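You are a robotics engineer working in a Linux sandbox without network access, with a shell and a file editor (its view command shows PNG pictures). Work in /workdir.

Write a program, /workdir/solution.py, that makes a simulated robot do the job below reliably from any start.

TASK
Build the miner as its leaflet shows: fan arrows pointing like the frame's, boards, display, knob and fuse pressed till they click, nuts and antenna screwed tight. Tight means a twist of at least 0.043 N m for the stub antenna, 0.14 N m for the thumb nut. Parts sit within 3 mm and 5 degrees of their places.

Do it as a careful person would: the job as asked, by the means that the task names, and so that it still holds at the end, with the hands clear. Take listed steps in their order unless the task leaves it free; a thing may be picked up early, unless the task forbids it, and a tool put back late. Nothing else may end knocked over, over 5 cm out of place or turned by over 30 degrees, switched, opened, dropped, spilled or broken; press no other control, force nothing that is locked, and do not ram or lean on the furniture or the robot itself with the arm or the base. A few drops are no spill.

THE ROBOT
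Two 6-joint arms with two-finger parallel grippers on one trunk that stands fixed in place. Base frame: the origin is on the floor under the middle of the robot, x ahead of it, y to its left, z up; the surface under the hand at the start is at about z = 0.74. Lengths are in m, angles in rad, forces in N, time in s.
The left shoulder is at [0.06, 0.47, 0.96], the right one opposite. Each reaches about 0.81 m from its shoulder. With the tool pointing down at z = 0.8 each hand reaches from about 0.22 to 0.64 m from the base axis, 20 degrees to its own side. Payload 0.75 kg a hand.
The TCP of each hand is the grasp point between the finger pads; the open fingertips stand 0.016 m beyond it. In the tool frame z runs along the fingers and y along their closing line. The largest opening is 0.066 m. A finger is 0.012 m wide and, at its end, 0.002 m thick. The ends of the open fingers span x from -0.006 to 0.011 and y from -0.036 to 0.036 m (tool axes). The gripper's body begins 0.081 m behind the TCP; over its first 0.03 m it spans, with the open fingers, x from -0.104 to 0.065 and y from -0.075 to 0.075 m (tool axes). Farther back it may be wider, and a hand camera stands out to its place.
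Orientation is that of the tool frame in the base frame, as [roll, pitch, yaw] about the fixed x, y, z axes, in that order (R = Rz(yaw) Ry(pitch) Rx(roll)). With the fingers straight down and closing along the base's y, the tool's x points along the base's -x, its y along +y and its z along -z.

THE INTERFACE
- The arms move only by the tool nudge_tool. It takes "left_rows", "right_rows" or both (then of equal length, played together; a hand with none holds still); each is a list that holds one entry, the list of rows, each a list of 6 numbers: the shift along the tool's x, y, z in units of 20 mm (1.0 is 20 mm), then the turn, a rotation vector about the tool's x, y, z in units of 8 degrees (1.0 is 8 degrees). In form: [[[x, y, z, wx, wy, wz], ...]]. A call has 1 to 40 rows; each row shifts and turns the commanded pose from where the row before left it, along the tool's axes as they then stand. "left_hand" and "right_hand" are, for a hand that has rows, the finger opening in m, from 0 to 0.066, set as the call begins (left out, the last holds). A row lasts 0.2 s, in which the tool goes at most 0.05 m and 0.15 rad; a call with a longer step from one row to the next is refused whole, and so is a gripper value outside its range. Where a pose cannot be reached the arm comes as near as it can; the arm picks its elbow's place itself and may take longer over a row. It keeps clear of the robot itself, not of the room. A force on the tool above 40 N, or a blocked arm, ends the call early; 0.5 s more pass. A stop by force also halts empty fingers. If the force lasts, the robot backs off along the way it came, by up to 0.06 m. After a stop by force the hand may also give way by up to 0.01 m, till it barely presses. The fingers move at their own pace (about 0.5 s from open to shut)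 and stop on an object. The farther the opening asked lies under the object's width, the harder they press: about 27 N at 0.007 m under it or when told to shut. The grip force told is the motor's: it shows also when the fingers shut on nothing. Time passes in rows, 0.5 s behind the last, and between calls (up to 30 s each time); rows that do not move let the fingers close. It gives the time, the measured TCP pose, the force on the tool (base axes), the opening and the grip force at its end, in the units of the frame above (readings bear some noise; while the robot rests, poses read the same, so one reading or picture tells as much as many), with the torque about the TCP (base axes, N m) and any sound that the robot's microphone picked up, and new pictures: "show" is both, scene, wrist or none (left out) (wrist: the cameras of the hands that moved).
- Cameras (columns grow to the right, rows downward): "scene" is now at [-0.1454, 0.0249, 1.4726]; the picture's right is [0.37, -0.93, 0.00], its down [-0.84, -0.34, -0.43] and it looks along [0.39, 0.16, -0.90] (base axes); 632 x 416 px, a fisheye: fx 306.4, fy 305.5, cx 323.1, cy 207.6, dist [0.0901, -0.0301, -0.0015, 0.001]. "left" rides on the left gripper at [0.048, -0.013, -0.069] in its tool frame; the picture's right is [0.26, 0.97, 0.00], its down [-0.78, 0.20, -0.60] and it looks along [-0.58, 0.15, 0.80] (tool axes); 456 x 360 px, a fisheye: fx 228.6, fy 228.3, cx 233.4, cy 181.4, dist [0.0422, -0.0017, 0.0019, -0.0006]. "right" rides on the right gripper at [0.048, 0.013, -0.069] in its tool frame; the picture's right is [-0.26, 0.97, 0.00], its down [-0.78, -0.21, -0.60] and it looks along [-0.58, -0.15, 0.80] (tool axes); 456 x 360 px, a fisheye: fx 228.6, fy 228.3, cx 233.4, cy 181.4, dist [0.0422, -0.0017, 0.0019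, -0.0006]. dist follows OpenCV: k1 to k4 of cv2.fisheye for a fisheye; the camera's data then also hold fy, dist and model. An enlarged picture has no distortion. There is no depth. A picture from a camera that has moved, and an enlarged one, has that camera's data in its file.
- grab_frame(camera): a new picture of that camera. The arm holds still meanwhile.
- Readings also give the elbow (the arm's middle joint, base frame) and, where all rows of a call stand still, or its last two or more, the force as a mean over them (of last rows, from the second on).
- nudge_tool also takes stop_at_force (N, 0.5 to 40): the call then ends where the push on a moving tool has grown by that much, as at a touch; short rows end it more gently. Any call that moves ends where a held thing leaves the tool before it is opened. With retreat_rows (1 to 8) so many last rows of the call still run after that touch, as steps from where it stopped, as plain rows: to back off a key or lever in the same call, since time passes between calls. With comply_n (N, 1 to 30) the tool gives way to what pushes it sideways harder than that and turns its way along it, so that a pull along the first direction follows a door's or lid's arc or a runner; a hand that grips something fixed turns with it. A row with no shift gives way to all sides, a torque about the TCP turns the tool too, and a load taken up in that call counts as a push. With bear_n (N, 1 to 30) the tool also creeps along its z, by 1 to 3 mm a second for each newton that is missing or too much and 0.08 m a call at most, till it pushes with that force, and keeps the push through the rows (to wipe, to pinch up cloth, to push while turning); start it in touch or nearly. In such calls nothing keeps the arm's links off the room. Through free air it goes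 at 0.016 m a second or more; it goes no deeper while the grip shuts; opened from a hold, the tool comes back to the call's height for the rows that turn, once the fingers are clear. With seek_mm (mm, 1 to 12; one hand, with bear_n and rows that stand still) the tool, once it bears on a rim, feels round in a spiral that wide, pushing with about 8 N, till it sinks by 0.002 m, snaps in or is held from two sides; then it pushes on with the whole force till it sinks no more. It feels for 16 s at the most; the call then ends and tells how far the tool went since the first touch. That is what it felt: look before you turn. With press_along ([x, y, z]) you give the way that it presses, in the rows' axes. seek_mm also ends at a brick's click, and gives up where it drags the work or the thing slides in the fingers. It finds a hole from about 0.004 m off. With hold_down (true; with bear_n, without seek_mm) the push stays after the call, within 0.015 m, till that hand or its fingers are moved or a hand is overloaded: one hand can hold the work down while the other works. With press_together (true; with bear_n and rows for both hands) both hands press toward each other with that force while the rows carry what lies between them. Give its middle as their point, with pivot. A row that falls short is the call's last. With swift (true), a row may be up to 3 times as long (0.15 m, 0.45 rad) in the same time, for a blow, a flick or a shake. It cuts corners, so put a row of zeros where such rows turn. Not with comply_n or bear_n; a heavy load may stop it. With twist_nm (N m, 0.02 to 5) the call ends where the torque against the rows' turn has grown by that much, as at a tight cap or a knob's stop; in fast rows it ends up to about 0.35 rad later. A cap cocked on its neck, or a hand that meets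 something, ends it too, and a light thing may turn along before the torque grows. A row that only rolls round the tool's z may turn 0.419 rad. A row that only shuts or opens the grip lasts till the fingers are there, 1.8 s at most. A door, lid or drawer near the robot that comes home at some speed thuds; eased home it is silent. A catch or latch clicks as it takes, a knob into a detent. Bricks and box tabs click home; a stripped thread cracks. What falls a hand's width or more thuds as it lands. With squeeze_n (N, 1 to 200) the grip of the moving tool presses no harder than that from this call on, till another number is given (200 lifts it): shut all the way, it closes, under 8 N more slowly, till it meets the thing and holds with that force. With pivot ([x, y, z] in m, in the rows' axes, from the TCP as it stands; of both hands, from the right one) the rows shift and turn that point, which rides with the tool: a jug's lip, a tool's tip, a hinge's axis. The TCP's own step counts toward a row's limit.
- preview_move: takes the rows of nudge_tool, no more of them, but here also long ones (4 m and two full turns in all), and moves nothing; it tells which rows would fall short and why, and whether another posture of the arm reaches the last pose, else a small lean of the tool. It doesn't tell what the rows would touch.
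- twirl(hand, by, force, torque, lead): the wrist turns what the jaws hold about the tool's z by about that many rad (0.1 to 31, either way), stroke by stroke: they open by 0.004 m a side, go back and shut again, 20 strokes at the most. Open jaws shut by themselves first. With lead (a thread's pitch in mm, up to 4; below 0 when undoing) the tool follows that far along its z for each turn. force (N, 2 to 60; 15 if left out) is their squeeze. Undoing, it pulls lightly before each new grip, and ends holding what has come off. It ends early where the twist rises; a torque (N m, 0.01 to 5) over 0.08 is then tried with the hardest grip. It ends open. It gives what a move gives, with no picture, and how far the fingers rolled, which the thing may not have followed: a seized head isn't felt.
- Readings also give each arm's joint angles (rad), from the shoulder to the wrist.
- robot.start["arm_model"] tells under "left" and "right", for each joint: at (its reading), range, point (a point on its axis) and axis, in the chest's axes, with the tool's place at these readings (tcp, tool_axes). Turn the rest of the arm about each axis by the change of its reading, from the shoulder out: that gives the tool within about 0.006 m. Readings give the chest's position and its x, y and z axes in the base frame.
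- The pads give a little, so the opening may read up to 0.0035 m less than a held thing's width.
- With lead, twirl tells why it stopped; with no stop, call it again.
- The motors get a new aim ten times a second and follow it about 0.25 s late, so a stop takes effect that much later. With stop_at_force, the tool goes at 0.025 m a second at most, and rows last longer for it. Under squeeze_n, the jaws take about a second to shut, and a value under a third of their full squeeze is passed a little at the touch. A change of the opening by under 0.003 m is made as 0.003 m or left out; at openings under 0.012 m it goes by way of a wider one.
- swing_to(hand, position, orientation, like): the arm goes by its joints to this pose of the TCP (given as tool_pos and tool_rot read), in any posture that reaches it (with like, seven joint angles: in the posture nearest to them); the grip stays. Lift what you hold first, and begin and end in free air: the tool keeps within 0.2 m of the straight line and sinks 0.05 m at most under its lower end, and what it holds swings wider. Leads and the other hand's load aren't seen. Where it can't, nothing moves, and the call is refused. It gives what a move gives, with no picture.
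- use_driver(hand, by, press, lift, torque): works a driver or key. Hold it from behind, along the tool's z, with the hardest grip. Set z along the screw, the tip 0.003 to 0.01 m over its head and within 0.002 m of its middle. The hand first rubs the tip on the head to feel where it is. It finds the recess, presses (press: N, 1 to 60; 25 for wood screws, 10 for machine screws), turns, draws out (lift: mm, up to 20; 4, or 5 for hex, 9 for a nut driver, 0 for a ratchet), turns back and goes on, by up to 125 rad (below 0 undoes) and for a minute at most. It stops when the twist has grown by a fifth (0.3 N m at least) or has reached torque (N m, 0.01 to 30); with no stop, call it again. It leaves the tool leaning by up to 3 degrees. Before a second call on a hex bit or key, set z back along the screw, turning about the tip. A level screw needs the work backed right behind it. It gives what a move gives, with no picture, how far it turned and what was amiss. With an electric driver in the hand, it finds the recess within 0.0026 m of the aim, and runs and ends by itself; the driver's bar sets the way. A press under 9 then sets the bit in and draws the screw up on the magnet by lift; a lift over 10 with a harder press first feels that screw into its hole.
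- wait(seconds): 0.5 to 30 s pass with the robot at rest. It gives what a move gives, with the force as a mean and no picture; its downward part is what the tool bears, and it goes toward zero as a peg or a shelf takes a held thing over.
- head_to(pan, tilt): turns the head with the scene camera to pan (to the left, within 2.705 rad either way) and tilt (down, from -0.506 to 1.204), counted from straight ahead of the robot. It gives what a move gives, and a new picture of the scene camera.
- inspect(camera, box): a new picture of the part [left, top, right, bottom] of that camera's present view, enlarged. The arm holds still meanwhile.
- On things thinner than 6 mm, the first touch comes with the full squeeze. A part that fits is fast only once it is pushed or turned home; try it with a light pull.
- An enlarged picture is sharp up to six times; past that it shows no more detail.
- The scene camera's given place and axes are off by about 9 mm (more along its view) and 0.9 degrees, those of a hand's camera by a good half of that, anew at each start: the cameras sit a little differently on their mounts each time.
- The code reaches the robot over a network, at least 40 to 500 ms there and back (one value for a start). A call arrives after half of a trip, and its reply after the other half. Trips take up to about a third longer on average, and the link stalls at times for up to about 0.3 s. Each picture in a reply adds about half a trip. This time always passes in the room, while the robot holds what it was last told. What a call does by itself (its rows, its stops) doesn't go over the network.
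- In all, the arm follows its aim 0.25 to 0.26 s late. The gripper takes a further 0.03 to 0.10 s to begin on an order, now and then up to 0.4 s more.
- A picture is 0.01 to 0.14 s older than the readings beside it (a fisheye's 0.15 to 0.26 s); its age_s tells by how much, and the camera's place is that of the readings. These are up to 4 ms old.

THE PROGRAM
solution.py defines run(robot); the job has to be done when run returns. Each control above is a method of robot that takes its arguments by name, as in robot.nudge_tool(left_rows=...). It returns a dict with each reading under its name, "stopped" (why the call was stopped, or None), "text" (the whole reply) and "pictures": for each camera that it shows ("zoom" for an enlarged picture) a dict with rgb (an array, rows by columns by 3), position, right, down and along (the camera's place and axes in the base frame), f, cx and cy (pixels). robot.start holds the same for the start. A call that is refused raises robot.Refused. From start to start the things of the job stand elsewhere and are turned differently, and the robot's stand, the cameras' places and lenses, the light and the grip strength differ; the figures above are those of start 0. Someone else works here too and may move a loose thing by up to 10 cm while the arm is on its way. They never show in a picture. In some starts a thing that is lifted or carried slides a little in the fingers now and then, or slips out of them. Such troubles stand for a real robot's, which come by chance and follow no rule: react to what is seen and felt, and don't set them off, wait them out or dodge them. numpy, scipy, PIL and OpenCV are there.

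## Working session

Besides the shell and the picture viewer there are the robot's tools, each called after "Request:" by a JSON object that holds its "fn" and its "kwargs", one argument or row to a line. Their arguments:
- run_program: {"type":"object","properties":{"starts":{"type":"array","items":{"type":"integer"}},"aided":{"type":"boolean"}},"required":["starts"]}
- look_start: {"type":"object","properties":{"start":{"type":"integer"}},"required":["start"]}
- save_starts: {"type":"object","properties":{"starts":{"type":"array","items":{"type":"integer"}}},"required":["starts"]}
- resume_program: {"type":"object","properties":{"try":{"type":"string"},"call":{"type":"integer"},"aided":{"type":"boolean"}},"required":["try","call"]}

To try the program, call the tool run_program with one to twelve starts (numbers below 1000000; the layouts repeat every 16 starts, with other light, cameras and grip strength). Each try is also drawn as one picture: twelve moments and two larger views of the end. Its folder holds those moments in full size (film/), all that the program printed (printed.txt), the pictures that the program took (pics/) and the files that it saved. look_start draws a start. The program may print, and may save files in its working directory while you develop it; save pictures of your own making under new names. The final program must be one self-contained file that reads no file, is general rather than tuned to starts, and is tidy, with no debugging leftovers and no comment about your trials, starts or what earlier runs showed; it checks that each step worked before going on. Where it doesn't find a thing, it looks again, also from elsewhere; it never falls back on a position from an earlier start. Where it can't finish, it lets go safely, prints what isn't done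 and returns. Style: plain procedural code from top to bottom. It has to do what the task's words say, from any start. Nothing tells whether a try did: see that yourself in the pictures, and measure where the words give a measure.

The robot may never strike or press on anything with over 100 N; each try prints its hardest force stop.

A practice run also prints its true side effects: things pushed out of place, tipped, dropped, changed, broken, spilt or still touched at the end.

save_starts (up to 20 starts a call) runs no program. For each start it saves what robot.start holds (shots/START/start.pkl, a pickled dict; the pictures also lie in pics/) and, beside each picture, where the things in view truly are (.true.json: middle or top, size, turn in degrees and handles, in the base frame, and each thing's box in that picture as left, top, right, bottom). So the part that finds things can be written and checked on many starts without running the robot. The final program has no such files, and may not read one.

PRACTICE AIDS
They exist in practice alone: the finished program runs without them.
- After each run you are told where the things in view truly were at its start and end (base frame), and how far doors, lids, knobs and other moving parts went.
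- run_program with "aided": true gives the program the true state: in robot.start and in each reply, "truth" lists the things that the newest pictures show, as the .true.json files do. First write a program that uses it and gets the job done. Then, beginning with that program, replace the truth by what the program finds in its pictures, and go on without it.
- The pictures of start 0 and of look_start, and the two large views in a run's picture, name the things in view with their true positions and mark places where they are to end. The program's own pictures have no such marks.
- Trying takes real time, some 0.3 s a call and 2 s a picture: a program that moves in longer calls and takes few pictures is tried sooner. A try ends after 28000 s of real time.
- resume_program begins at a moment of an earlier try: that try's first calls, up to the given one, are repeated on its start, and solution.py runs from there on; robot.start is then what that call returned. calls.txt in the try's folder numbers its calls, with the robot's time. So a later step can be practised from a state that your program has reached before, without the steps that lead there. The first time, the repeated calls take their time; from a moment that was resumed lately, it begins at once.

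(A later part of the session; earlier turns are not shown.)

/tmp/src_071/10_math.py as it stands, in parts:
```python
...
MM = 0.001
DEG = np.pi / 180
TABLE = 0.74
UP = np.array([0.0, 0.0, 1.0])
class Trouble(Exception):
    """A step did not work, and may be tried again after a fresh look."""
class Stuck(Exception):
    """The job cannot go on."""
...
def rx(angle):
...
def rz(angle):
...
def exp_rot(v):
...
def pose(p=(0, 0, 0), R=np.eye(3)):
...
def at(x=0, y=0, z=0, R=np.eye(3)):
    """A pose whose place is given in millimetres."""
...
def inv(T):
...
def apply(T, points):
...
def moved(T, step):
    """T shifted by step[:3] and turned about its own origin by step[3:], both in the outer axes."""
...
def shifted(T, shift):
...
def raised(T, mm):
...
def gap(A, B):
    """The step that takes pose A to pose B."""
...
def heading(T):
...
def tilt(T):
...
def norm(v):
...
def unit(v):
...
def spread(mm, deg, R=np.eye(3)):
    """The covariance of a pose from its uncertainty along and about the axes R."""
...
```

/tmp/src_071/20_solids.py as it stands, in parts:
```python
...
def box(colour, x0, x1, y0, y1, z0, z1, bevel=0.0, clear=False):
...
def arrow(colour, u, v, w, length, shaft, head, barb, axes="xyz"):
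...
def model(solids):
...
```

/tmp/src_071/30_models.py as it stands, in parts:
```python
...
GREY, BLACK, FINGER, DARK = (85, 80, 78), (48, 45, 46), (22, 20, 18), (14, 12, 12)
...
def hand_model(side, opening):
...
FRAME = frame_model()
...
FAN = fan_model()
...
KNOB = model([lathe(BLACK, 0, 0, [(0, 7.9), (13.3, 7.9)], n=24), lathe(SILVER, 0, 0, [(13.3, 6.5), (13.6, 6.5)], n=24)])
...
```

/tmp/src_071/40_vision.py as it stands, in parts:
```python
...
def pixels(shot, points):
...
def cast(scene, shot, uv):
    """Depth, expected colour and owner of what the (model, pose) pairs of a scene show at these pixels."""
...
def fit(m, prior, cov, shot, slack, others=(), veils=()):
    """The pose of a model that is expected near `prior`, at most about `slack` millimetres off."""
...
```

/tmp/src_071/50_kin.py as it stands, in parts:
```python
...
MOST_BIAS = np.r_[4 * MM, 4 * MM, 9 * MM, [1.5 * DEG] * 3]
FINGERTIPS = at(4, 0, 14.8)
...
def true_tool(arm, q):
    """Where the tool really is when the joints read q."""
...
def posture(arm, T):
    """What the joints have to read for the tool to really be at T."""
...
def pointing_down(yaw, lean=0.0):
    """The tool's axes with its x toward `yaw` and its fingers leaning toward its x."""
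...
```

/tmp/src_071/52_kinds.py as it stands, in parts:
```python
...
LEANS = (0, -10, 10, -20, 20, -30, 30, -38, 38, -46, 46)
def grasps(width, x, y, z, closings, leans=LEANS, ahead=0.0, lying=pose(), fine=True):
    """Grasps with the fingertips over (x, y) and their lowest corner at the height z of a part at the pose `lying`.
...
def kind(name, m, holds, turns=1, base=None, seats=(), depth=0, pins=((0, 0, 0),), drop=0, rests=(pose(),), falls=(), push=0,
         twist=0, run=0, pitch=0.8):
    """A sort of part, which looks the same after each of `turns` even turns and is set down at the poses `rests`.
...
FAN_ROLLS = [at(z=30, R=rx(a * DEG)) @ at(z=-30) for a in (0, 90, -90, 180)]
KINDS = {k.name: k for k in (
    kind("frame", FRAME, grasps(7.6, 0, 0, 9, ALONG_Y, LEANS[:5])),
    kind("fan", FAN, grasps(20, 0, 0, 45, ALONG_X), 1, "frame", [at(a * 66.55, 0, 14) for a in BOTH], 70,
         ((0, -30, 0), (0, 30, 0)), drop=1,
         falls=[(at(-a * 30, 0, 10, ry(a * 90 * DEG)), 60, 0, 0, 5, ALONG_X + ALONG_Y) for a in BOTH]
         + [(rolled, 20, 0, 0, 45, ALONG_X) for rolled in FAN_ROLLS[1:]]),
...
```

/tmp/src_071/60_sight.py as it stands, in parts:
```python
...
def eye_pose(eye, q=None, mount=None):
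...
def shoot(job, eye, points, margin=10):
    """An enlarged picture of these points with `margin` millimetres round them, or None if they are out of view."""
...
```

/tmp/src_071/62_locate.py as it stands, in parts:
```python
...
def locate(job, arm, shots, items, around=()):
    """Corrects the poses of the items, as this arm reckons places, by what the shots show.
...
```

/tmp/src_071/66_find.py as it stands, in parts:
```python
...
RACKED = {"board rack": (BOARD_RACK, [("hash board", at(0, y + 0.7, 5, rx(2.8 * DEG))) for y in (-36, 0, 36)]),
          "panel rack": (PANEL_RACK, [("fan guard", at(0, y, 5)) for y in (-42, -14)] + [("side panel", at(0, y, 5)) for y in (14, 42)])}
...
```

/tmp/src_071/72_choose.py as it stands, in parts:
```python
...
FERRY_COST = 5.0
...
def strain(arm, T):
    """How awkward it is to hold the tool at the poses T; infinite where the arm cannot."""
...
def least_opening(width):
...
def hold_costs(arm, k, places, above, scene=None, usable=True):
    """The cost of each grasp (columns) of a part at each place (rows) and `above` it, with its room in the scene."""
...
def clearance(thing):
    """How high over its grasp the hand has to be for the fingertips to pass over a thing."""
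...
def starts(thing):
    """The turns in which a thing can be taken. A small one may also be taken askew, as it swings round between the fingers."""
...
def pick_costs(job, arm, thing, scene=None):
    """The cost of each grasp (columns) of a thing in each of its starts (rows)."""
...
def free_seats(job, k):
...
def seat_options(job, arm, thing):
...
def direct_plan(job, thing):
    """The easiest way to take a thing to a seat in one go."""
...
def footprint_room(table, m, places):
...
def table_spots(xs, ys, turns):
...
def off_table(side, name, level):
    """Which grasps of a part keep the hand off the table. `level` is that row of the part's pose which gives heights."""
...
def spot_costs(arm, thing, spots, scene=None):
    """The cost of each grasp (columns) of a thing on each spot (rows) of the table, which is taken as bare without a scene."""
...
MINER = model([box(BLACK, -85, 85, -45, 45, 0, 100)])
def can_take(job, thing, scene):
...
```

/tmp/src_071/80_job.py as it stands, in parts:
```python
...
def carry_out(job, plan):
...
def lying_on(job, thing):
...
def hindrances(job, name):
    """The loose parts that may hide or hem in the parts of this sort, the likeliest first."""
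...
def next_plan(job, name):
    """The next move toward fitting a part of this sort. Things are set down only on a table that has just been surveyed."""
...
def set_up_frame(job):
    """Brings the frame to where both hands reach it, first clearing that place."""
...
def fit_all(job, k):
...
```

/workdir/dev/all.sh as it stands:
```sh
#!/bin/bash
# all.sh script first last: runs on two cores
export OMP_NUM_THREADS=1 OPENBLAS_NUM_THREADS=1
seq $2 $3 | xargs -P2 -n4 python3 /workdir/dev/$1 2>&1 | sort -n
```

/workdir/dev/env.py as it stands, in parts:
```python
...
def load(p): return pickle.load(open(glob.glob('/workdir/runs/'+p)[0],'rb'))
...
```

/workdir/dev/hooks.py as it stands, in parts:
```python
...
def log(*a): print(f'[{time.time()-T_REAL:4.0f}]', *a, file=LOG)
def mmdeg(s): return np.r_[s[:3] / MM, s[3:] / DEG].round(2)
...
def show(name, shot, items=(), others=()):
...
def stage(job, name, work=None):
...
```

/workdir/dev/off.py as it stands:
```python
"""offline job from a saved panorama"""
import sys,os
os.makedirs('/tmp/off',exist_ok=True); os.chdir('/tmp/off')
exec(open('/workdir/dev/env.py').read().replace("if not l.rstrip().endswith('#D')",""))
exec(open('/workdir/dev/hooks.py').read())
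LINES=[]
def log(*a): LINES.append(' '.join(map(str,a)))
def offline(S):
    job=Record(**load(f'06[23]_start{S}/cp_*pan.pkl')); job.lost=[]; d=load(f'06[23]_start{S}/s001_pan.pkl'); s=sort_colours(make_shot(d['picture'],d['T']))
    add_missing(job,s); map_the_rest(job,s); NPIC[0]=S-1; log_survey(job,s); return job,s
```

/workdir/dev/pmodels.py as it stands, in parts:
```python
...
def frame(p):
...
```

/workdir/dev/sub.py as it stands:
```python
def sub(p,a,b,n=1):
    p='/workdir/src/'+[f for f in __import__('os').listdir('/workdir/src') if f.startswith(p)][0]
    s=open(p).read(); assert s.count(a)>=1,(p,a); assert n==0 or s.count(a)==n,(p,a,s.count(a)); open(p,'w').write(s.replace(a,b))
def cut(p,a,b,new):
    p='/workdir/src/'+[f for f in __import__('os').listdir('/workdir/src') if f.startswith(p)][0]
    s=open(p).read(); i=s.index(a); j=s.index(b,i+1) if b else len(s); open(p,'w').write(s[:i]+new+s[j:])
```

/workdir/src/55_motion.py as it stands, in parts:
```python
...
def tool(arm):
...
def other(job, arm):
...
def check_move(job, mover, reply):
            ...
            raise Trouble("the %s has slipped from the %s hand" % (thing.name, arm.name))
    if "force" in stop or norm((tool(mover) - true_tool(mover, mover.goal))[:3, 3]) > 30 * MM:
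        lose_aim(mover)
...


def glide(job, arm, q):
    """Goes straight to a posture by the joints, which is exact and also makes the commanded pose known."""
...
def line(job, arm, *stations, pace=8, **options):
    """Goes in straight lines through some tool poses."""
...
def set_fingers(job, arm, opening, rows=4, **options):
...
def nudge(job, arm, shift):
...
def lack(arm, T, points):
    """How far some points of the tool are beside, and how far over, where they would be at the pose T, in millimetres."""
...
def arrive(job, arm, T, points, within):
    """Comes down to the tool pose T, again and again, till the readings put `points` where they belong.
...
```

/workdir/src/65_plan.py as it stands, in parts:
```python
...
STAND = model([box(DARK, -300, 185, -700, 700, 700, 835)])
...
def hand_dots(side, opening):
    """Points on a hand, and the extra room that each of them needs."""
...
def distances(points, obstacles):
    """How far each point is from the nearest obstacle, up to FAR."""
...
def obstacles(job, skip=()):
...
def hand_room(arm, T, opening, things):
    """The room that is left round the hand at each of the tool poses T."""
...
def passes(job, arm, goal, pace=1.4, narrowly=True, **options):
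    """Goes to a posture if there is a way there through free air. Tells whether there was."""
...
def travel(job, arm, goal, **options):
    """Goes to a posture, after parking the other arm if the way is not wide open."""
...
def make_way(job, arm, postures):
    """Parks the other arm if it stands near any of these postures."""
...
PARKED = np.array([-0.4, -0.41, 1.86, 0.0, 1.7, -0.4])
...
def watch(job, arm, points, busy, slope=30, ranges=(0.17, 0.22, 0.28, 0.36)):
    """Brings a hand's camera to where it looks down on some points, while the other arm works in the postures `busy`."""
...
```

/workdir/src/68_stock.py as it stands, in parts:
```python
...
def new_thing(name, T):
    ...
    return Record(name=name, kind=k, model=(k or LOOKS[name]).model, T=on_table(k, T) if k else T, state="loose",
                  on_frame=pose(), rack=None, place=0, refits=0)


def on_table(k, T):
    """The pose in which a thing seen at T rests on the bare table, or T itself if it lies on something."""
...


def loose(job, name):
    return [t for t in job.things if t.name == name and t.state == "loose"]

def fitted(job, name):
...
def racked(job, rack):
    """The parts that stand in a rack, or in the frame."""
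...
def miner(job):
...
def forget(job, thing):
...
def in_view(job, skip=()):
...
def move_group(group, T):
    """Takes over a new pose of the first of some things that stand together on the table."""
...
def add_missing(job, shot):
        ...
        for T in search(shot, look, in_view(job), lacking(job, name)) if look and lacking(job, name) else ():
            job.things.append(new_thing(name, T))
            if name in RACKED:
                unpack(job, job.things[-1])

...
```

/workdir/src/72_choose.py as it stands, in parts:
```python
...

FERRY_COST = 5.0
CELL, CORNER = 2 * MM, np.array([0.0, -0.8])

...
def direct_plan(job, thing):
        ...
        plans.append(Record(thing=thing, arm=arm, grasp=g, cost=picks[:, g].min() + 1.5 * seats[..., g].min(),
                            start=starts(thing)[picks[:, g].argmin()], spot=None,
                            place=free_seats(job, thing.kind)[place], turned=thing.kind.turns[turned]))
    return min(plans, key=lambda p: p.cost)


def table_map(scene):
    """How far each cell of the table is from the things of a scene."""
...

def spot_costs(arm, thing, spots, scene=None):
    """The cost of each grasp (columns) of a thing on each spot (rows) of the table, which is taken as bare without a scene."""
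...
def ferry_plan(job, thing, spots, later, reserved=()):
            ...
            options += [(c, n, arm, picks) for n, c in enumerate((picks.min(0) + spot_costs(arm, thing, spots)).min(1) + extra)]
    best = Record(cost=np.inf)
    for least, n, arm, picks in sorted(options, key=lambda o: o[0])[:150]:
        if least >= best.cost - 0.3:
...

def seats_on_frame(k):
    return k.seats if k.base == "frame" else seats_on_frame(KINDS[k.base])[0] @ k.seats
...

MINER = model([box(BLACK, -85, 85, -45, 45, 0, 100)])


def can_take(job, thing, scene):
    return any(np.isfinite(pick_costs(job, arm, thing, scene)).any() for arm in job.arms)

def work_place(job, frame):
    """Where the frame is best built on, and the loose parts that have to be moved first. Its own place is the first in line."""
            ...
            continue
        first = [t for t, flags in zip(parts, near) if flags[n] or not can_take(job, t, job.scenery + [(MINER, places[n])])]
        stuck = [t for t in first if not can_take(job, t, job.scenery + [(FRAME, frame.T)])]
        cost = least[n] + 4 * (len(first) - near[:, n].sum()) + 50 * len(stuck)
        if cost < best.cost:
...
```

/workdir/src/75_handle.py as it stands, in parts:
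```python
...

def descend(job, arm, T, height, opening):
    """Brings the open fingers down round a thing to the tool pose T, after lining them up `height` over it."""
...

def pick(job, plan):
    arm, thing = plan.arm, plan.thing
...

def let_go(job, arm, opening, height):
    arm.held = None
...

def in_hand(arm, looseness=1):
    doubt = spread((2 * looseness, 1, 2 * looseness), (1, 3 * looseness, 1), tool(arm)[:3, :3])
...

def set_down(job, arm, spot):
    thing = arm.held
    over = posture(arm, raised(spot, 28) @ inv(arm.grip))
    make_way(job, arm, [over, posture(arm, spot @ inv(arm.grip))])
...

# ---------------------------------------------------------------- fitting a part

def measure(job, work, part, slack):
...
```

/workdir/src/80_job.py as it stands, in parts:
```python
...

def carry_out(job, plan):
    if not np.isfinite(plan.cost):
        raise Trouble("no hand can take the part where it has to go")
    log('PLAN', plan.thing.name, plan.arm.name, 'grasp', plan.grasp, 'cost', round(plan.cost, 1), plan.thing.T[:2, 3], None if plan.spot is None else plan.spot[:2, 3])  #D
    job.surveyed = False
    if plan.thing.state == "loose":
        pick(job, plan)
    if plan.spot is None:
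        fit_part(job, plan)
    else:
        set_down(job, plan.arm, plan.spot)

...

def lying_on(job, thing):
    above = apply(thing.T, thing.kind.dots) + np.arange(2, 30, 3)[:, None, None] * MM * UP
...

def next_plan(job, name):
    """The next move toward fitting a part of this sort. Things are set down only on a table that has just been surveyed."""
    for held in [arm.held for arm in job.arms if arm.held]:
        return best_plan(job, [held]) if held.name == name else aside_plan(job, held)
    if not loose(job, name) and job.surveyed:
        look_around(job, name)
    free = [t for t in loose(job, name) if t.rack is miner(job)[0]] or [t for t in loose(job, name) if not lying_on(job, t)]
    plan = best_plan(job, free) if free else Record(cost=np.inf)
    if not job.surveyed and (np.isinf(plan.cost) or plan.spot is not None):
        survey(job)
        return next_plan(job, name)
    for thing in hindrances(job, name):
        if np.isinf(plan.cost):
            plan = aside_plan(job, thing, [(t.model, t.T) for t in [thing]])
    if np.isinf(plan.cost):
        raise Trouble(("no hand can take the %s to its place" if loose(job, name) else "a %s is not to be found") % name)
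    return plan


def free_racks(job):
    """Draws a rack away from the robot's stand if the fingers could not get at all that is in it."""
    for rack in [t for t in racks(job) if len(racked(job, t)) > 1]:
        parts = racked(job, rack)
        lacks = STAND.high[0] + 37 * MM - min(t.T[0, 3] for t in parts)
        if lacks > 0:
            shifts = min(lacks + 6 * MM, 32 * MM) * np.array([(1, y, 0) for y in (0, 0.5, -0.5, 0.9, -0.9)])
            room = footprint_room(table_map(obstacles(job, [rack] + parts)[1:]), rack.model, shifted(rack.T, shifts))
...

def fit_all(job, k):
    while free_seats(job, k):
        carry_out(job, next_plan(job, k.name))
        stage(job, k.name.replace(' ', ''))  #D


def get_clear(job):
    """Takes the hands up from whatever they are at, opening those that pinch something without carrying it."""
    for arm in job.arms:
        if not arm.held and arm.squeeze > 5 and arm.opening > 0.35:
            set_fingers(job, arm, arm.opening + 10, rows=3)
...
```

```bash
cd /workdir && python3 - <<'E'
exec(open('dev/sub.py').read())
sub('55','''    if "force" in stop or norm(''','''    if (stop and "left the" not in stop) or norm(''')
# ---- planner
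sub('72','''                            start=starts(thing)[picks[:, g].argmin()], spot=None,
''','''                            start=starts(thing)[picks[:, g].argmin()], action=fit_part,
''')
cut('72','def spot_costs(','def seats_on_frame','''def spot_costs(arm, thing, spots, scene=None, usable=True):
    """The cost of each grasp (columns) of a thing on each spot (rows) of the table, which is taken as bare without a scene."""
    usable = usable & off_table(arm.side, thing.name, tuple(spots[0, 2].round(5)))
    return hold_costs(arm, thing.kind, spots, clearance(thing), scene, usable)


def crowding(room):
    return (np.maximum(55 * MM - room, 0) / (25 * MM)) ** 2


def ferry_plan(job, thing, spots, later, reserved=()):
    """The easiest way to set a thing down on one of the spots; later(spots, scene) is what each will cost afterwards."""
    scene = obstacles(job, [thing]) + list(reserved)
    room = footprint_room(table_map(scene), thing.model, spots)
    spots, room = spots[room > 14 * MM], room[room > 14 * MM]
    awkward = crowding(room) + 2 * norm(spots[:, :2, 3] - thing.T[:2, 3])
    picks = [(arm, pick_costs(job, arm, thing)) for arm in job.arms]
    picks = [(arm, costs) for arm, costs in picks if np.isfinite(costs).any() and len(spots)]
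    options, extra = [], later(spots, None) + awkward if picks else 0
    for arm, costs in picks:
        both = costs.min(0) + spot_costs(arm, thing, spots, None, np.isfinite(costs.min(0)))
        options += [(least, n, arm, costs) for n, least in enumerate(both.min(1) + extra)]
    best = NO_PLAN
    for count, (least, n, arm, costs) in enumerate(sorted(options, key=lambda o: o[0])):
        if least >= best.cost - 0.3 or count > (3000 if best is NO_PLAN else 150):
            break
        cost = costs.min(0) + spot_costs(arm, thing, spots[n:n + 1], scene, np.isfinite(costs.min(0)))[0] + awkward[n]
        cost += later(spots[n:n + 1], scene) if cost.min() < best.cost else 0
        if cost.min() < best.cost:
            g = cost.argmin()
            best = Record(thing=thing, arm=arm, grasp=g, start=starts(thing)[costs[:, g].argmin()], cost=cost[g],
                          action=set_down, spot=spots[n])
    return best


def resting_spots(rest):
    return table_spots(np.arange(0.25, 0.58, 0.025), np.arange(-0.45, 0.46, 0.03), 12) @ rest


def some_turns(k):
    return k.turns[::max(len(k.turns) // 6, 1)]


def onward_costs(job, thing, seats):
    """Tells what it costs to take a thing from a spot onward, given the cost of each grasp there for each arm."""
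    return lambda spots, scene: np.min([(spot_costs(arm, thing, spots @ turned, scene, np.isfinite(seat)) + 1.5 * seat).min(1)
                                        for arm, seat in zip(job.arms, seats) for turned in some_turns(thing.kind)], axis=0)


def aside_plan(job, thing, reserved=()):
    """The easiest way to put a thing where it is handy and in nobody's way, if need be lying as it fell."""
    plan = NO_PLAN
    for rest in thing.kind.rests + thing.kind.falls:
        if plan is NO_PLAN:
            plan = ferry_plan(job, thing, resting_spots(rest), onward_costs(job, thing, (0, 0)), reserved)
    return plan


def passing_room(mover, hold, width, still, its_hold, its_width):
    """The room that a hand has, on its way to or from a hold on a part, beside the other hand that holds the part."""
    body = [(hand_model(still.side, round(its_width)), its_hold)]
    ways = ((width, 0), (least_opening(width + 5), 0), (least_opening(width + 5), 12), (least_opening(width + 5), 28))
    return min((distances(apply(hold @ at(z=-back), dots), body) - extra).min()
               for dots, extra, back in [(*hand_dots(mover.side, round(opening)), back) for opening, back in ways])


def meeting_costs(arm, T, back):
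    """The cost of each tool pose in mid air, to which the hand has to come from its own side and from `back` behind it."""
    cost, facing = np.full(len(T), np.inf), (arm.side * T[:, 1, 2] < -0.1) & (T[:, 2, 2] < 0.2)
    cost[facing] = np.maximum(strain(arm, T[facing]), strain(arm, T[facing] @ at(z=-back)))
    return cost


def handover_plan(job, thing, giver):
    """The easiest way for a hand to pass a thing to the other one, so that this holds it as its seat needs."""
    k, taker, scene = thing.kind, other(job, giver), obstacles(job, [thing])
    picks, seats = pick_costs(job, giver, thing), seat_options(job, taker, thing).min((0, 1))
    places = np.array(np.meshgrid((0.36, 0.46), (-0.12, 0, 0.12), (0.92, 1.0, 1.08))).reshape(3, -1).T
    meetings = pose(np.repeat(places, 1500, axis=0), Rotation.random(1500 * len(places), random_state=0).as_matrix())
    risk = 10 * (meetings[:, 2, 3] - 0.92) + crowding(footprint_room(table_map(scene), KNOB, meetings)) / 2
    meetings = meetings @ pose(-k.model.middle)
    gives = [(g, meeting_costs(giver, meetings @ k.grasps[g], 40) + picks[:, g].min() + risk)
             for g in np.flatnonzero(np.isfinite(picks.min(0)))]
    takes = [(h, turned, meeting_costs(taker, meetings @ turned @ k.grasps[h], clearance(thing) + 30) + 1.5 * seats[h])
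             for h in np.flatnonzero(np.isfinite(seats)) for turned in some_turns(k) if gives]
    best = NO_PLAN
    for (g, give), (h, turned, take) in sorted(product(gives, takes), key=lambda pair: (pair[0][-1] + pair[1][-1]).min()):
        if (give + take).min() >= best.cost:
            break
        holds = (giver, k.grasps[g], k.widths[g]), (taker, turned @ k.grasps[h], k.widths[h])
        room = min(passing_room(*holds[0], *holds[1]), passing_room(*holds[1], *holds[0]))
        order = np.argsort(give + take)[:30 * (room > 1.5 * MM)]
        cost = (give + take)[order] + (max(12 * MM - room, 0) / (3 * MM)) ** 2
        if len(order) and cost[0] < best.cost:
            cost[np.any([hand_room(arm, meetings[order] @ hold, 66, scene) < 25 * MM for arm, hold, _ in holds], axis=0)] = np.inf
            if cost.min() < best.cost:
                best = Record(thing=thing, arm=giver, grasp=g, start=starts(thing)[picks[:, g].argmin()], cost=cost.min(),
                              action=hand_over, meeting=meetings[order[cost.argmin()]], turned=turned, next_grasp=h)
                best.room = room  #D
    return best


def shove_plan(job, thing):
    """The easiest way to push a thing over the table, with shut fingers, to where there is more room round it."""
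    scene, dots, best = obstacles(job, [thing]), apply(thing.T, thing.kind.dots), NO_PLAN
    table, later = table_map(scene), onward_costs(job, thing, (0, 0))
    yaw, lean = (a.ravel() for a in np.meshgrid(np.arange(0, 360, 15) * DEG, np.array(LEANS) * DEG))
    for way in rz(np.arange(0, 360, 15) * DEG)[:, :, 0]:
        steps = np.arange(0, 71, 10)[:, None] * MM * way
        room = footprint_room(table, thing.model, shifted(thing.T, steps))
        if room.min() < min(room[0] - 2 * MM, 10 * MM):
            continue
        behind = dots.mean(0) + (((dots - dots.mean(0)) @ way).min() - 10 * MM) * way
        T = raised(pose((*behind[:2], TABLE), pointing_down(yaw, lean)), 1 + 5 * np.abs(np.sin(lean))) @ inv(FINGERTIPS)
        outcome = min(later(shifted(thing.T, steps[-2:-1]), scene)[0], 12) + 3 * crowding(room[-2])
        for arm in job.arms:
            cost = outcome + np.max([strain(arm, at_once) for at_once in (raised(T, 40), T, shifted(T, steps[-1]))], axis=0)
            for i in np.argsort(cost)[:np.sum(cost < best.cost)]:
                down = hand_room(arm, raised(T[i], np.array([2, 12, 25, 40])), 0, obstacles(job)).min()
                if down > 2 * MM and hand_room(arm, raised(shifted(T[i], steps), 2), 0, scene).min() > 2 * MM:
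                    best = Record(thing=thing, arm=arm, cost=cost[i], action=shove, behind=T[i], shift=steps[-1])
                    break
    return best


def cheapest(plans):
    return min(plans, key=lambda plan: plan.cost, default=NO_PLAN)


def best_plan(job, things):
    """The easiest next move toward fitting one of these things: straight to a seat, to a handier spot, or to the other hand."""
    plan = cheapest(direct_plan(job, thing) for thing in things)
    for thing in [t for t in things if t.kind.rests and plan.cost > FERRY_COST]:
        seats = [seat_options(job, arm, thing).min((0, 1)) + FERRY_COST / 1.5 for arm in job.arms]
        plan = cheapest([plan, ferry_plan(job, thing, resting_spots(thing.kind.rests[0]), onward_costs(job, thing, seats))])
    if np.isinf(plan.cost):
        plan = cheapest(handover_plan(job, thing, arm) for thing in things if thing.kind.falls for arm in job.arms)
    return plan


''')
sub('72','FERRY_COST = 5.0\n','FERRY_COST, NO_PLAN = 5.0, Record(cost=np.inf, action=None)\n')
sub('72','''    return min(plans, key=lambda p: p.cost)


def table_map''','''    return cheapest(plans)


def table_map''')
sub('72','MINER = model([box(BLACK, -85, 85, -45, 45, 0, 100)])','MINER = model([box(BLACK, -85, 85, -48, 48, 0, 100), box(BLACK, -38, 34, -36, 34, 100, 115), box(BLACK, -71, -57, 17, 31, 100, 146)])')
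sub('72','''    best = Record(cost=np.inf)
    for n in np.argsort(least)[:60]:''','''    best, handy = NO_PLAN, [can_take(job, t, fixed) for t in parts]
    for n in np.argsort(least)[:60]:''')
sub('72','''        first = [t for t, flags in zip(parts, near) if flags[n] or not can_take(job, t, job.scenery + [(MINER, places[n])])]
        stuck = [t for t in first if not can_take(job, t, job.scenery + [(FRAME, frame.T)])]
''','''        first = [t for t, flags, free in zip(parts, near, handy)
                 if flags[n] or (free and not can_take(job, t, fixed + [(MINER, places[n])], 2))]
        stuck = [t for t in first if not can_take(job, t, fixed + [(FRAME, frame.T)])]
''')
cut('72','def can_take(','def work_place','''def can_take(job, thing, scene, ways=1):
    return sum(np.isfinite(pick_costs(job, arm, thing, scene)).sum() for arm in job.arms) >= ways


''')
# ---- handling
cut('75','def descend(','def pick(job, plan)','''def descend(job, arm, T, way, opening):
    """Brings the open fingers round a thing to the tool pose T, after lining them up `way` millimetres before it."""
    tips = FINGERTIPS[:3, 3] + np.array([[-10, 0, 0], [10, 0, 0]]) * MM
    line(job, arm, shifted(T, (way + 10 * unit(way)) * MM), opening=opening)
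    arm.bias = np.zeros(6)
    arrive(job, arm, shifted(T, way * MM), tips, 1.2)
    for k in range(3):
        glide(job, arm, posture(arm, moved(T, arm.bias)))
        aside, over = lack(arm, T, tips)
        log('    descend', k, round(over, 1), round(aside, 1))  #D
        if k == 2 or (aside < 1.6 and -1.2 < over < 0.9):
            return
        arm.bias = np.clip(arm.bias + 0.8 * gap(tool(arm), T), -MOST_BIAS, MOST_BIAS)
        nudge(job, arm, way)


def sidle(job, arm, T):
    """Brings the widest opening round a flat thing that only just fits: one finger pushes it along as the other comes down."""
    def stage_at(aside, roll):
        return raised(T @ FINGERTIPS @ at(y=33 + aside, R=rx(roll * DEG)) @ at(y=-33) @ inv(FINGERTIPS), -0.6)

    descend(job, arm, stage_at(4, 6), 12 * UP, 66)
    for aside, roll in ((-3, 6), (-5, 3), (-7, 0)):
        line(job, arm, moved(stage_at(aside, roll), arm.bias), pace=1)


def shut_on(job, arm, k, g, T, way):
    """Shuts the fingers on a part that they should hold by grasp number g at the tool pose T, or backs away empty."""
    actual, opening = gap(pose(), inv(T) @ tool(arm)), arm.opening
    set_fingers(job, arm, 0)
    log('  gripped', k.name, round(arm.opening, 1), 'of', k.widths[g], arm.squeeze, mmdeg(actual))  #D
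    if not max(k.widths[g] - 4.5, 0.35) < arm.opening < k.widths[g] + 1.5:
        let_go(job, arm, opening, way)
        raise Trouble("the fingers missed the %s" % k.name)
    arm.width, arm.grasp, arm.grip = k.widths[g], g, inv(k.grasps[g] @ moved(pose(), actual * (1, 0, 1, 0, 1, 0)))


def take_hold(job, plan):
    """Brings a hand to a loose thing and shuts the fingers on it."""
    arm, thing, k = plan.arm, plan.thing, plan.thing.kind
    grasp, width, height, before = k.grasps[plan.grasp], k.widths[plan.grasp], clearance(thing), thing.T
    T = thing.T @ plan.start @ grasp
    over = posture(arm, shifted(T, height * MM * way_out(T)))
    make_way(job, arm, [over, posture(arm, T)])
    travel(job, arm, over, calm=True, opening=widest_opening(job, arm, true_tool(arm, over), width, 45))
    seen = look_at(job, arm, thing)
    shift = gap(before, seen)
    if thing.rack:
        move_group([thing.rack] + racked(job, thing.rack), shifted(thing.rack.T, shift[:3]))
    thing.T = on_table(k, seen)
    if len(k.turns) > 2:
        seen = pose(seen[:3, 3], exp_rot(np.cross(before[:3, 2], thing.T[:3, 2])) @ before[:3, :3])
    elif thing.rack:
        seen = pose(seen[:3, 3], rz(heading(seen)))
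    elif not k.fine[plan.grasp]:
        seen = pose(seen[:3, 3], thing.T[:3, :3])
    T = seen @ plan.start @ grasp
    if norm(shift[3:]) > 45 * DEG or np.isinf(strain(arm, T)):
        raise Trouble("the %s lies otherwise than it seemed to" % k.name)
    skew = norm(np.cross(grasp[:3, 1], (plan.start @ grasp)[:3, 1])) * (len(k.turns) <= 2)
    if width > 63:
        sidle(job, arm, T)
    else:
        descend(job, arm, T, (height - 15) * way_out(T), widest_opening(job, arm, shifted(T, (thing.T - seen)[:3, 3]), width + 24 * skew))
    shut_on(job, arm, k, plan.grasp, T, height * way_out(T))


''')
cut('75','def let_go(','def in_hand(','''def let_go(job, arm, opening, way):
    """Opens the fingers and takes them away: by the shift `way`, or by so many millimetres upward."""
    arm.held = None
    set_fingers(job, arm, opening, rows=3)
    line(job, arm, shifted(tool(arm), MM * (way if np.ndim(way) else way * way_out(tool(arm)))), pace=6)


''')
sub('75','''def set_down(job, arm, spot):
    thing = arm.held
''','''def set_down(job, plan):
    arm, thing, spot = plan.arm, plan.thing, plan.spot
''')
sub('75','''# ---------------------------------------------------------------- fitting a part
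''','''def hand_over(job, plan):
    """Passes a part from the hand that holds it to the other one, in mid air."""
    giver, taker, thing, k = plan.arm, other(job, plan.arm), plan.thing, plan.thing.kind
    hold, height = plan.turned @ k.grasps[plan.next_grasp], clearance(thing)
    opening, offer = least_opening(k.widths[plan.next_grasp] + 5), posture(giver, plan.meeting @ inv(giver.grip))
    make_way(job, giver, [offer])
    travel(job, giver, offer, pace=1.0, calm=True)
    if not passes(job, taker, posture(taker, plan.meeting @ hold @ at(z=-height - 30)), calm=True, opening=opening + 20):
        raise Trouble("there is no free way for the %s arm" % taker.name)
    stage(job, 'meet')  #D
    for looseness, back in ((3, height), (1, None)):
        part = in_hand(giver, looseness)
        part.cov += spread(1.5, 0.5)
        shots = [shoot(job, eye, apply(part.T, k.model.outline), 14) for eye in (giver.eye, job.head, taker.eye)]
        locate(job, taker, [s for s in shots if s], [part])
        if part.score < 0.35:
            raise Trouble("the %s is not seen in the hand" % k.name)
        giver.grip, T = inv(tool(giver)) @ part.T, part.T @ hold
        if back:
            line(job, taker, T @ at(z=-back), calm=True)
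    descend(job, taker, T, (15 - height) * T[:3, 2], opening)
    shut_on(job, taker, k, plan.next_grasp, T, -height * T[:3, 2])
    taker.held = thing
    let_go(job, giver, least_opening(giver.width + 5), -40 * tool(giver)[:3, 2])
    passes(job, giver, PARKED)


def shove(job, plan):
    """Pushes a thing over the table. It has to be found again afterwards."""
    arm, over = plan.arm, posture(plan.arm, raised(plan.behind, 40))
    make_way(job, arm, [over, posture(arm, shifted(plan.behind, plan.shift))])
    travel(job, arm, over, opening=0)
    descend(job, arm, plan.behind, 15 * UP, 0)
    forget(job, plan.thing)
    line(job, arm, moved(shifted(plan.behind, plan.shift), arm.bias), pace=3)
    line(job, arm, shifted(plan.behind, 0.9 * plan.shift + 40 * MM * UP), pace=6)


# ---------------------------------------------------------------- fitting a part
''')
# ---- stock
sub('68','''on_frame=pose(), rack=None, place=0, refits=0)''','''on_frame=pose(), rack=None, place=0, refits=0, tumbled=False)''')
sub('68','''            job.things.append(new_thing(name, T))
            if name in RACKED:''','''            job.things.append(new_thing(name, T))
            job.things[-1].tumbled = name in job.lost
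            if name in RACKED:''')
open('src/68_stock.py','a').write('''
def shows_arrow(job, eye, fan, T):
    """Whether a camera sees the dark arrow on top of a fan that is taken to be at T; None if it cannot see that side."""
    side = np.moveaxis(np.mgrid[-6:7, -9:10, 60:61], 0, -1)[:, :, 0] * MM
    facing = unit(eye_pose(eye)[:3, 3] - apply(T, side[6, 9])) @ T[:3, 2] > 0.25
    shot = shoot(job, eye, apply(T, FAN.outline)) if facing else None
    if shot is None:
        return None
    known = in_view(job, [fan])
    T = fit(FAN, T, spread(3, 2), shot, 8, known).T
    uv = np.clip(pixels(shot, apply(T, side)), 0, shot.size - 1)
    if (cast([(FAN, T), *known], shot, uv.reshape(-1, 2))[2] != 0).mean() > 0.2:
        return None
    light = shot.rgb[uv[..., 1].astype(int), uv[..., 0].astype(int)].mean((0, 2))
    log('  arrow?', eye.name, T[:3, 2], light.round()); show('arrow', shot, [(FAN, T)])  #D
    return light[6:13].min() < 0.75 * min(light[:3].mean(), light[-3:].mean())


def find_arrow(job, fan):
    """Finds out on which of its four sides a fan that has tumbled has its arrow."""
    arm, unseen = job.arms[int(fan.T[1, 3] < 0)], []
    for T in sorted(fan.T @ FAN_ROLLS, key=lambda T: T[:3, 2] @ (1, 0, -2)):
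        shown = shows_arrow(job, job.head, fan, T)
        if shown is None and T[2, 2] > -0.5:
            watch(job, arm, apply(T, np.array([(0, y, 56) for y in (-8, 0, 8)]) * MM), [other(job, arm).q], 40)
            shown = shows_arrow(job, arm.eye, fan, T)
        if shown:
            unseen = [T]
            break
        unseen += [T] * (shown is None)
    fan.T, fan.tumbled = (unseen or [fan.T])[-1], False

''')
# ---- job
cut('80','def carry_out(','def lying_on','''def carry_out(job, plan):
    if np.isinf(plan.cost):
        raise Trouble("no hand can take the part where it has to go")
    log('PLAN', plan.action.__name__, plan.thing.name, plan.arm.name, {k: v for k, v in vars(plan).items() if k in ('grasp', 'next_grasp', 'room')}, 'cost', round(plan.cost, 1), plan.thing.T[:2, 3], [getattr(plan, k)[:3, 3] for k in ('spot', 'meeting') if hasattr(plan, k)])  #D
    job.surveyed = False
    if plan.thing.state == "loose" and plan.action is not shove:
        pick(job, plan)
    plan.action(job, plan)


''')
cut('80','def next_plan(','def free_racks','''def next_plan(job, name):
    """The next move toward fitting a part of this sort. Any move but the fitting itself needs a fresh survey of the table."""
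    for held in [arm.held for arm in job.arms if arm.held]:
        plan = best_plan(job, [held]) if held.name == name else NO_PLAN
        return aside_plan(job, held) if np.isinf(plan.cost) else plan
    if not loose(job, name) and job.surveyed:
        look_around(job, name)
    for fan in [t for t in loose(job, name) if t.name == "fan" and t.tumbled]:
        find_arrow(job, fan)
    free = [t for t in loose(job, name) if t.rack is miner(job)[0]] or [t for t in loose(job, name) if not lying_on(job, t)]
    plan = best_plan(job, free) if job.surveyed else cheapest(direct_plan(job, thing) for thing in free)
    if not job.surveyed and plan.cost > FERRY_COST:
        survey(job)
        return next_plan(job, name)
    for thing in hindrances(job, name) + free:
        if np.isinf(plan.cost):
            plan = aside_plan(job, thing, [(thing.model, thing.T)])
    if np.isinf(plan.cost):
        plan = cheapest(shove_plan(job, thing) for thing in free if not thing.rack)
    if np.isinf(plan.cost):
        job.lost.append(name)
        raise Trouble(("no hand can take the %s to its place" if loose(job, name) else "a %s is not to be found") % name)
    return plan


''')
cut('80','def fit_all(','def get_clear','''def fit_all(job, k):
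    for _ in range(16):
        if not free_seats(job, k):
            return
        carry_out(job, next_plan(job, k.name))
        stage(job, k.name.replace(' ', ''))  #D
    raise Stuck("no hand can take the %s to its place" % k.name)


''')
E
grep -n "import" src/10_math.py; grep -A8 "^def pose\|^def shifted\|^def raised" src/10_math.py; tail -c 300 src/68_stock.py
```

```text
1:from collections import Counter
2:from functools import lru_cache
3:from itertools import permutations
4:from types import SimpleNamespace as Record
6:import cv2
7:import numpy as np
8:from scipy.linalg import block_diag
9:from scipy.spatial.transform import Rotation
def pose(p=(0, 0, 0), R=np.eye(3)):
    T = np.zeros(np.broadcast_shapes(np.shape(p)[:-1], np.shape(R)[:-2]) + (4, 4))
    T[..., :3, :3], T[..., :3, 3], T[..., 3, 3] = R, p, 1
    return T


def at(x=0, y=0, z=0, R=np.eye(3)):
    """A pose whose place is given in millimetres."""
    return pose((x * MM, y * MM, z * MM), R)
--
def shifted(T, shift):
    return pose(T[..., :3, 3] + shift, T[..., :3, :3])


def raised(T, mm):
    return shifted(T, np.multiply.outer(mm, MM * UP))


def gap(A, B):
    """The step that takes pose A to pose B."""
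    return np.concatenate([B[..., :3, 3] - A[..., :3, 3], log_rot(B[..., :3, :3] @ flipped(A[..., :3, :3]))], axis=-1)


rm, apply(T, np.array([(0, y, 56) for y in (-8, 0, 8)]) * MM), [other(job, arm).q], 40)
            shown = shows_arrow(job, arm.eye, fan, T)
        if shown:
            unseen = [T]
            break
        unseen += [T] * (shown is None)
    fan.T, fan.tumbled = (unseen or [fan.T])[-1], False
```

```bash
cd /workdir && sed -i 's/from itertools import permutations/from itertools import permutations, product/' src/10_math.py && cat > dev/sim.py <<'E'
"""offline plan simulation; env SEED varies the arms' errors, DROPS=n tries n falls of each part"""
exec(open('/workdir/dev/off.py').read())
import copy
OUT=[]; SEED=int(os.environ.get('SEED',0)); DROPS=int(os.environ.get('DROPS',0))
def survey(job): job.surveyed=True
def look_around(job,name): pass
def stage(*a): pass
def learn_errors(*a): pass
def draw_rack(job,plan,shift): r=plan.thing.rack; move_group([r]+racked(job,r),shifted(r.T,shift)); OUT.append('draw')
def lean(T): return round(np.arccos(np.clip(-T[2,2],-1,1))/DEG)
def carry_out(job,p):
    if not np.isfinite(p.cost): raise Trouble('inf plan')
    t,k=p.thing,p.thing.kind; job.surveyed=False
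    tag=t.name.split()[-1][:4]+p.arm.name[0].upper()
    if p.action is shove: t.T=shifted(t.T,p.shift*6/7); OUT.append(f'SHOVE{tag}'); return
    p.arm.held=None; t.rack=None
    if p.action is fit_part:
        b=fitted(job,k.base)[0]; s=k.seats[p.place]@p.turned; t.T,t.on_frame,t.state,t.place,t.rack=b.T@s,b.on_frame@s,'fitted',p.place,miner(job)[0]
        if p.cost>6: OUT.append(f'{tag}{p.cost:.0f}')
    elif p.action is hand_over:
        a=other(job,p.arm); a.held,a.grasp,t.state=t,p.next_grasp,'held'; OUT.append(f'HAND{tag}{p.cost:.0f}/r{p.room/MM:.0f}/z{p.meeting[2,3]:.2f}')
    else:
        t.T,t.state=p.spot,'loose'; OUT.append(f'>{tag}{p.cost:.0f}')
def why(job,t):
    k=t.kind; out=[]
    named=[('stand',(STAND,pose()))]+[('scen',x) for x in job.scenery]+[(o.name,(o.model,o.T)) for o in job.things if o is not t]
    for arm in job.arms:
        T=((t.T@k.turns)[:,None]@k.grasps).reshape(-1,4,4); W=np.tile(k.widths,len(k.turns)); c0=strain(arm,T); c=np.maximum(c0,strain(arm,raised(T,clearance(t)))); ok=np.flatnonzero(np.isfinite(c))
        if not len(ok): out.append(f'{arm.name[0]}:reach{np.isfinite(c0).sum()}'); continue
        r=[hand_room(arm,T[i],least_opening(W[i]),[x for _,x in named]) for i in ok]; i=ok[np.argmax(r)]
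        n=min([('table',[])]+[(n,[x]) for n,x in named],key=lambda a:hand_room(arm,T[i],least_opening(W[i]),a[1]))[0]
        out.append(f'{arm.name[0]}:{len(ok)} room{max(r)/MM:.1f} {n} lean{lean(T[i])}'+(f' seat{seat_options(job,arm,t).min():.0f}' if k.base else ''))
    return f'@{(t.T[:2,3]/MM).round()} '+', '.join(out)
def clone(job):
    memo={id(x):x for t in job.things for x in (t.model,t.kind)}; memo.update({id(m):m for m,_ in job.scenery})
    return copy.deepcopy(job,memo)
def fit_one(job,k):
    n=len(free_seats(job,k))
    for _ in range(7):
        if len(free_seats(job,k))<n: return True
        try: carry_out(job,next_plan(job,k.name))
        except Trouble as e: break
    OUT.append('FAIL['+k.name+(' '+why(job,loose(job,k.name)[0])+']' if loose(job,k.name) else ' unseen]'))
    t=([a.held for a in job.arms if a.held] or loose(job,k.name) or [None])[0]
    for a in job.arms: a.held=None
    if t is None: t=new_thing(k.name,pose()); job.things.append(t)
    n=free_seats(job,k)[0]; b=fitted(job,k.base)[0]; t.T,t.on_frame,t.state,t.place,t.rack=b.T@k.seats[n],b.on_frame@k.seats[n],'fitted',n,miner(job)[0]
def drop(job,k,rng):
    t=loose(job,k.name)[0]; table=table_map(obstacles(job,[t]))
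    for _ in range(200):
        p=t.T[:2,3]+rng.uniform(0,1)*(miner(job)[0].T[:2,3]-t.T[:2,3])+rng.normal(0,.03,2); rests=k.rests+k.falls; r=rng.integers(len(rests))
        T=pose((*p,TABLE),rz(rng.uniform(0,6.3)))@rests[r]
        if footprint_room(table,k.model,T[None])[0]>2*MM: t.T,t.rack=T,None; job.things=[x for x in job.things if x is t or x.kind is not k or x.state=='fitted']; return r
def prepared(L,rng):
    job=Record(**pickle.load(open(f'/tmp/off/job{L}.pkl','rb')))
    for t in job.things:
        t.tumbled=False
        if t.kind: t.kind=KINDS[t.name]; t.model=t.kind.model
    for a in job.arms: a.failed=Counter(); a.offsets=rng.normal(0,1.5*DEG,6)*(SEED>0); a.grasp=0
    frame=loose(job,'frame')[0]; F=[t for t in pickle.load(open('/workdir/dev/truth.pkl','rb'))[L%16] if t['name']=='miner frame'][0]
    A=pose(np.r_[F['centre'][:2],TABLE]-frame.T[:3,3]+np.r_[rng.normal(0,.005,2),0]*(SEED>0))
    for t in job.things: t.T=A@t.T
    job.scenery=[(m,A@T) for m,T in job.scenery]; job.surveyed=True; job.mark=0; job.calibration=np.zeros(45)
    return job,frame
if __name__=='__main__' and len(sys.argv)>1:
  for L in map(int,sys.argv[1:]):
    rng=np.random.default_rng(L+100*SEED); job,frame=prepared(L,rng); OUT.clear(); t0=time.time()
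    try: set_up_frame(job)
    except Trouble as e: OUT.append('FAIL frame '+why(job,frame)); frame.T=pose((.3,-.02,TABLE)); job.things=[t for t in job.things if t is frame or not t.kind or t.rack or norm(t.T[:2,3]-(.3,-.02))>.12]
    frame.state='fitted'; f=frame.T
    for k in list(KINDS.values())[1:]:
        for _ in range(DROPS if k.rests+k.falls and loose(job,k.name) else 0):
            j=clone(job); mark=len(OUT); t1=time.time(); r=drop(j,k,rng); fit_one(j,k); print('drop',k.name,r,L,round(time.time()-t1),'s',' '.join(OUT[mark:]),flush=True); del OUT[mark:]
        while free_seats(job,k): fit_one(job,k)
    print(L,round(time.time()-t0),'s',(f[:2,3]/MM).round(),round(heading(f)/DEG),' '.join(OUT),flush=True)
E
dev/all.sh det.py 16 31 | cut -c1-120 | grep -vE "scenery [0-9] strange 0 blind [0-9]+ bad \[\] changed \[\]"; time dev/all.sh sim.py 16 31
```

```text
25 24 1  ['bus bar'] scenery 3 strange 0 blind 91 bad [('bus bar', 159, 162)] changed []
26 16 1  ['display'] scenery 5 strange 1 blind 69 bad [] changed []
30 18 1  [] scenery 3 strange 0 blind 70 bad [('deck', 44, -1)] changed []
16 25 s [280.  40.] 90 draw >knobL0 >framL0 >nutR7 >anteR6 fuseR9
17 10 s [360. -40.] 60 >framR3 paneL6 >dispR12
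18 46 s [320.  20.] 15 >framR1 >nutR8 >boarR1 >nutR0 >nutR0 >nutR0 >nutR0 >nutR0 >nutR0 FAIL[thumb nut @[ 350. -300.] l:reach0, r:152 room6.4 table lean38 seatinf] fuseR9
19 35 s [320.  40.] -165 draw >framL1 >deckR0 >nutR7 >boarR0 FAIL[thumb nut unseen] >anteR1 >dispR12 >anteR7 >fuseR15 fuseR9
20 20 s [280.  60.] 90 >nutL0 >framL3 fuseR12
21 31 s [260.  20.] 90 >framR4 >fanL9 barR11 >barR14 >nutL11 >fuseR15 fuseR9
22 23 s [260.  20.] 90 draw >barL2 >framL1 fuseR9
23 35 s [280.   0.] 75 >boarR1 >framL2 >fuseR19 fuseL9
24 17 s [300.  20.] 0 >framL1 >fanL6 boarR6 fuseR9
25 19 s [320.  40.] 15 >framL1 >deckR1 FAIL[bus bar unseen] >nutR10 fuseR11
26 16 s [280.  40.] 90 >framL0 >nutL6 FAIL[display unseen] fuseR10
27 26 s [300. -20.] -15 >nutR0 >framR2 >fuseR15 fuseR9
28 11 s [300. -20.] 0 >deckR2 >framL2 >anteR7
29 14 s [300.   0.] 180 >framR1 >nutL11 >fuseR26 fuseR9
30 21 s [300. -20.] 0 >barR1 >framR2 >fuseR15 fuseR9
31 16 s [300. -20.] 0 >framR1 fuseR9
real	3m10.088s
user	6m4.106s
sys	0m1.078s
```

```bash
cd /workdir && python3 - <<'E'
exec(open('dev/sub.py').read())
sub('72','''    room = footprint_room(table_map(scene), thing.model, spots)
    spots, room = spots[room > 14 * MM], room[room > 14 * MM]
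    awkward = crowding(room) + 2 * norm(spots[:, :2, 3] - thing.T[:2, 3])
''','''    room, on_deck = footprint_room(table_map(scene), thing.model, spots), spots[:, 2, 3] > DECK_TOP - 5 * MM
    awkward = np.where(on_deck, 7, crowding(room)) + 2 * norm(spots[:, :2, 3] - thing.T[:2, 3])
    spots, awkward = spots[on_deck | (room > 14 * MM)], awkward[on_deck | (room > 14 * MM)]
''')
cut('72','def resting_spots(','def some_turns','''def resting_spots(rest):
    return table_spots(np.arange(0.25, 0.58, 0.025), np.arange(-0.45, 0.46, 0.03), 12) @ rest


def staging_spots(job, k):
    """Where a part may wait for a new grasp: on the table, or, if it is small, on one of two bare places of the deck."""
    small = (k.model.high - k.model.low)[:2].max() < 21 * MM
    on_deck = [deck.T @ at(x, y, 2, rz(np.arange(24) * 15 * DEG)) @ k.rests[0]
               for deck in fitted(job, "deck") if small for x, y in ((-58, -6), (50, 8))]
    return np.concatenate([resting_spots(k.rests[0]), *on_deck])


''')
sub('72','resting_spots(thing.kind.rests[0]), onward','staging_spots(job, thing.kind), onward')
cut('68','def on_table(','def loose(','''DECK_TOP = TABLE + 86 * MM


def on_table(k, T):
    """The pose in which a thing seen at T rests on the bare table or deck, or T itself if it lies on something else."""
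    for rest, turned, level in product(k.rests + k.falls, k.turns[:2], (TABLE, DECK_TOP)):
        upright = T @ inv(rest @ turned)
        if tilt(upright) < 3 * DEG and abs(upright[2, 3] - level) < 4 * MM:
            return pose((*upright[:2, 3], level), rz(heading(upright))) @ rest @ turned
    return T


''')
E
python3 dev/sim.py 18; cat > dev/all2.sh <<'E'
#!/bin/bash
# all2.sh script items...: one process per item, two at a time
export OMP_NUM_THREADS=1 OPENBLAS_NUM_THREADS=1
s=$1; shift; echo $@ | xargs -P2 -n1 python3 /workdir/dev/$s 2>&1
E
chmod +x dev/all2.sh; DROPS=2 SEED=1 timeout 560 dev/all2.sh sim.py 16 17 18 20 > /tmp/drops.txt; sort /tmp/drops.txt | cut -c1-200 | grep -vE "s $"
```

```text
18 19 s [320.  20.] 15 >framR1 >nutR8 >boarR1 >nutR13 fuseR9
16 62 s [280.  40.] 90 draw >knobL0 >framL1 >nutR7 >anteR7 fuseR9
17 60 s [360. -40.] 60 >framR3 paneL6 >dispR12
18 107 s [300.  20.] 15 >framR2 >nutL7 >boarR1 fuseR9
20 66 s [280.  40.] 90 >nutL0 >framL3 fuseR9
drop antenna 0 16 1 s >anteR6
drop antenna 0 16 1 s >anteR6
drop antenna 1 17 2 s >anteR6 >anteR16
drop antenna 1 18 1 s >anteR13
drop antenna 1 18 15 s >anteR6 >anteR6 >anteR6 >anteR13
drop antenna 1 20 4 s >anteR6 >anteR16
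drop bus bar 1 16 6 s HANDbarR13/r10/z0.92
drop bus bar 1 16 7 s HANDbarR15/r10/z0.92
drop bus bar 1 18 10 s HANDbarR11/r11/z0.92
drop bus bar 1 20 7 s HANDbarR13/r11/z0.92
drop bus bar 2 17 6 s HANDbarR12/r11/z0.92
drop bus bar 2 18 11 s HANDbarR11/r11/z0.92
drop bus bar 2 20 3 s >barL16
drop control board 0 18 7 s boarR8
drop display 1 17 3 s HANDdispR25/r7/z0.92
drop display 1 17 3 s HANDdispR25/r7/z0.92
drop display 1 18 1 s HANDdispR26/r7/z0.92
drop display 1 18 2 s HANDdispR25/r7/z0.92
drop display 1 20 3 s HANDdispR23/r9/z0.92
drop display 1 20 3 s HANDdispR24/r9/z0.92
drop fan 1 17 3 s HANDfanL9/r13/z0.90
drop fan 2 16 1 s >fanL16
drop fan 2 18 1 s >fanL16
drop fan 2 20 3 s HANDfanL8/r15/z0.90
drop fan 3 16 2 s HANDfanL8/r10/z0.91
drop fan 3 18 3 s >fanL18
drop fan guard 0 16 1 s HANDguarL8/r24/z0.89
drop fan guard 0 16 2 s HANDguarL8/r16/z0.89
drop fan guard 0 17 1 s HANDguarL11/r27/z0.90
drop fan guard 0 17 2 s FAIL[fan guard @[416.  65.] l:16 room-9.4 hash board lean38 seat0, r:1 room-10.7 hash board lean38 seat0]
drop fan guard 0 18 2 s FAIL[fan guard @[335. 108.] l:13 room-5.3 fan lean20 seat0, r:reach0]
drop fan guard 0 20 1 s HANDguarL13/r28/z0.90
drop fan guard 0 20 1 s HANDguarL8/r12/z0.89
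drop fuse 0 16 10 s >fuseR19 fuseR9
drop fuse 0 16 12 s >fuseR15 fuseL9
drop fuse 0 17 16 s >fuseR16 fuseR10
drop fuse 0 17 7 s fuseR10
drop fuse 0 18 16 s >fuseR15 fuseR9
drop fuse 0 18 7 s fuseR9
drop fuse 0 20 6 s fuseR9
drop fuse 0 20 9 s >fuseR15 fuseR9
drop thumb nut 0 17 4 s >nutR5
drop thumb nut 0 18 2 s >nutL6
drop thumb nut 0 18 3 s >nutL7
```

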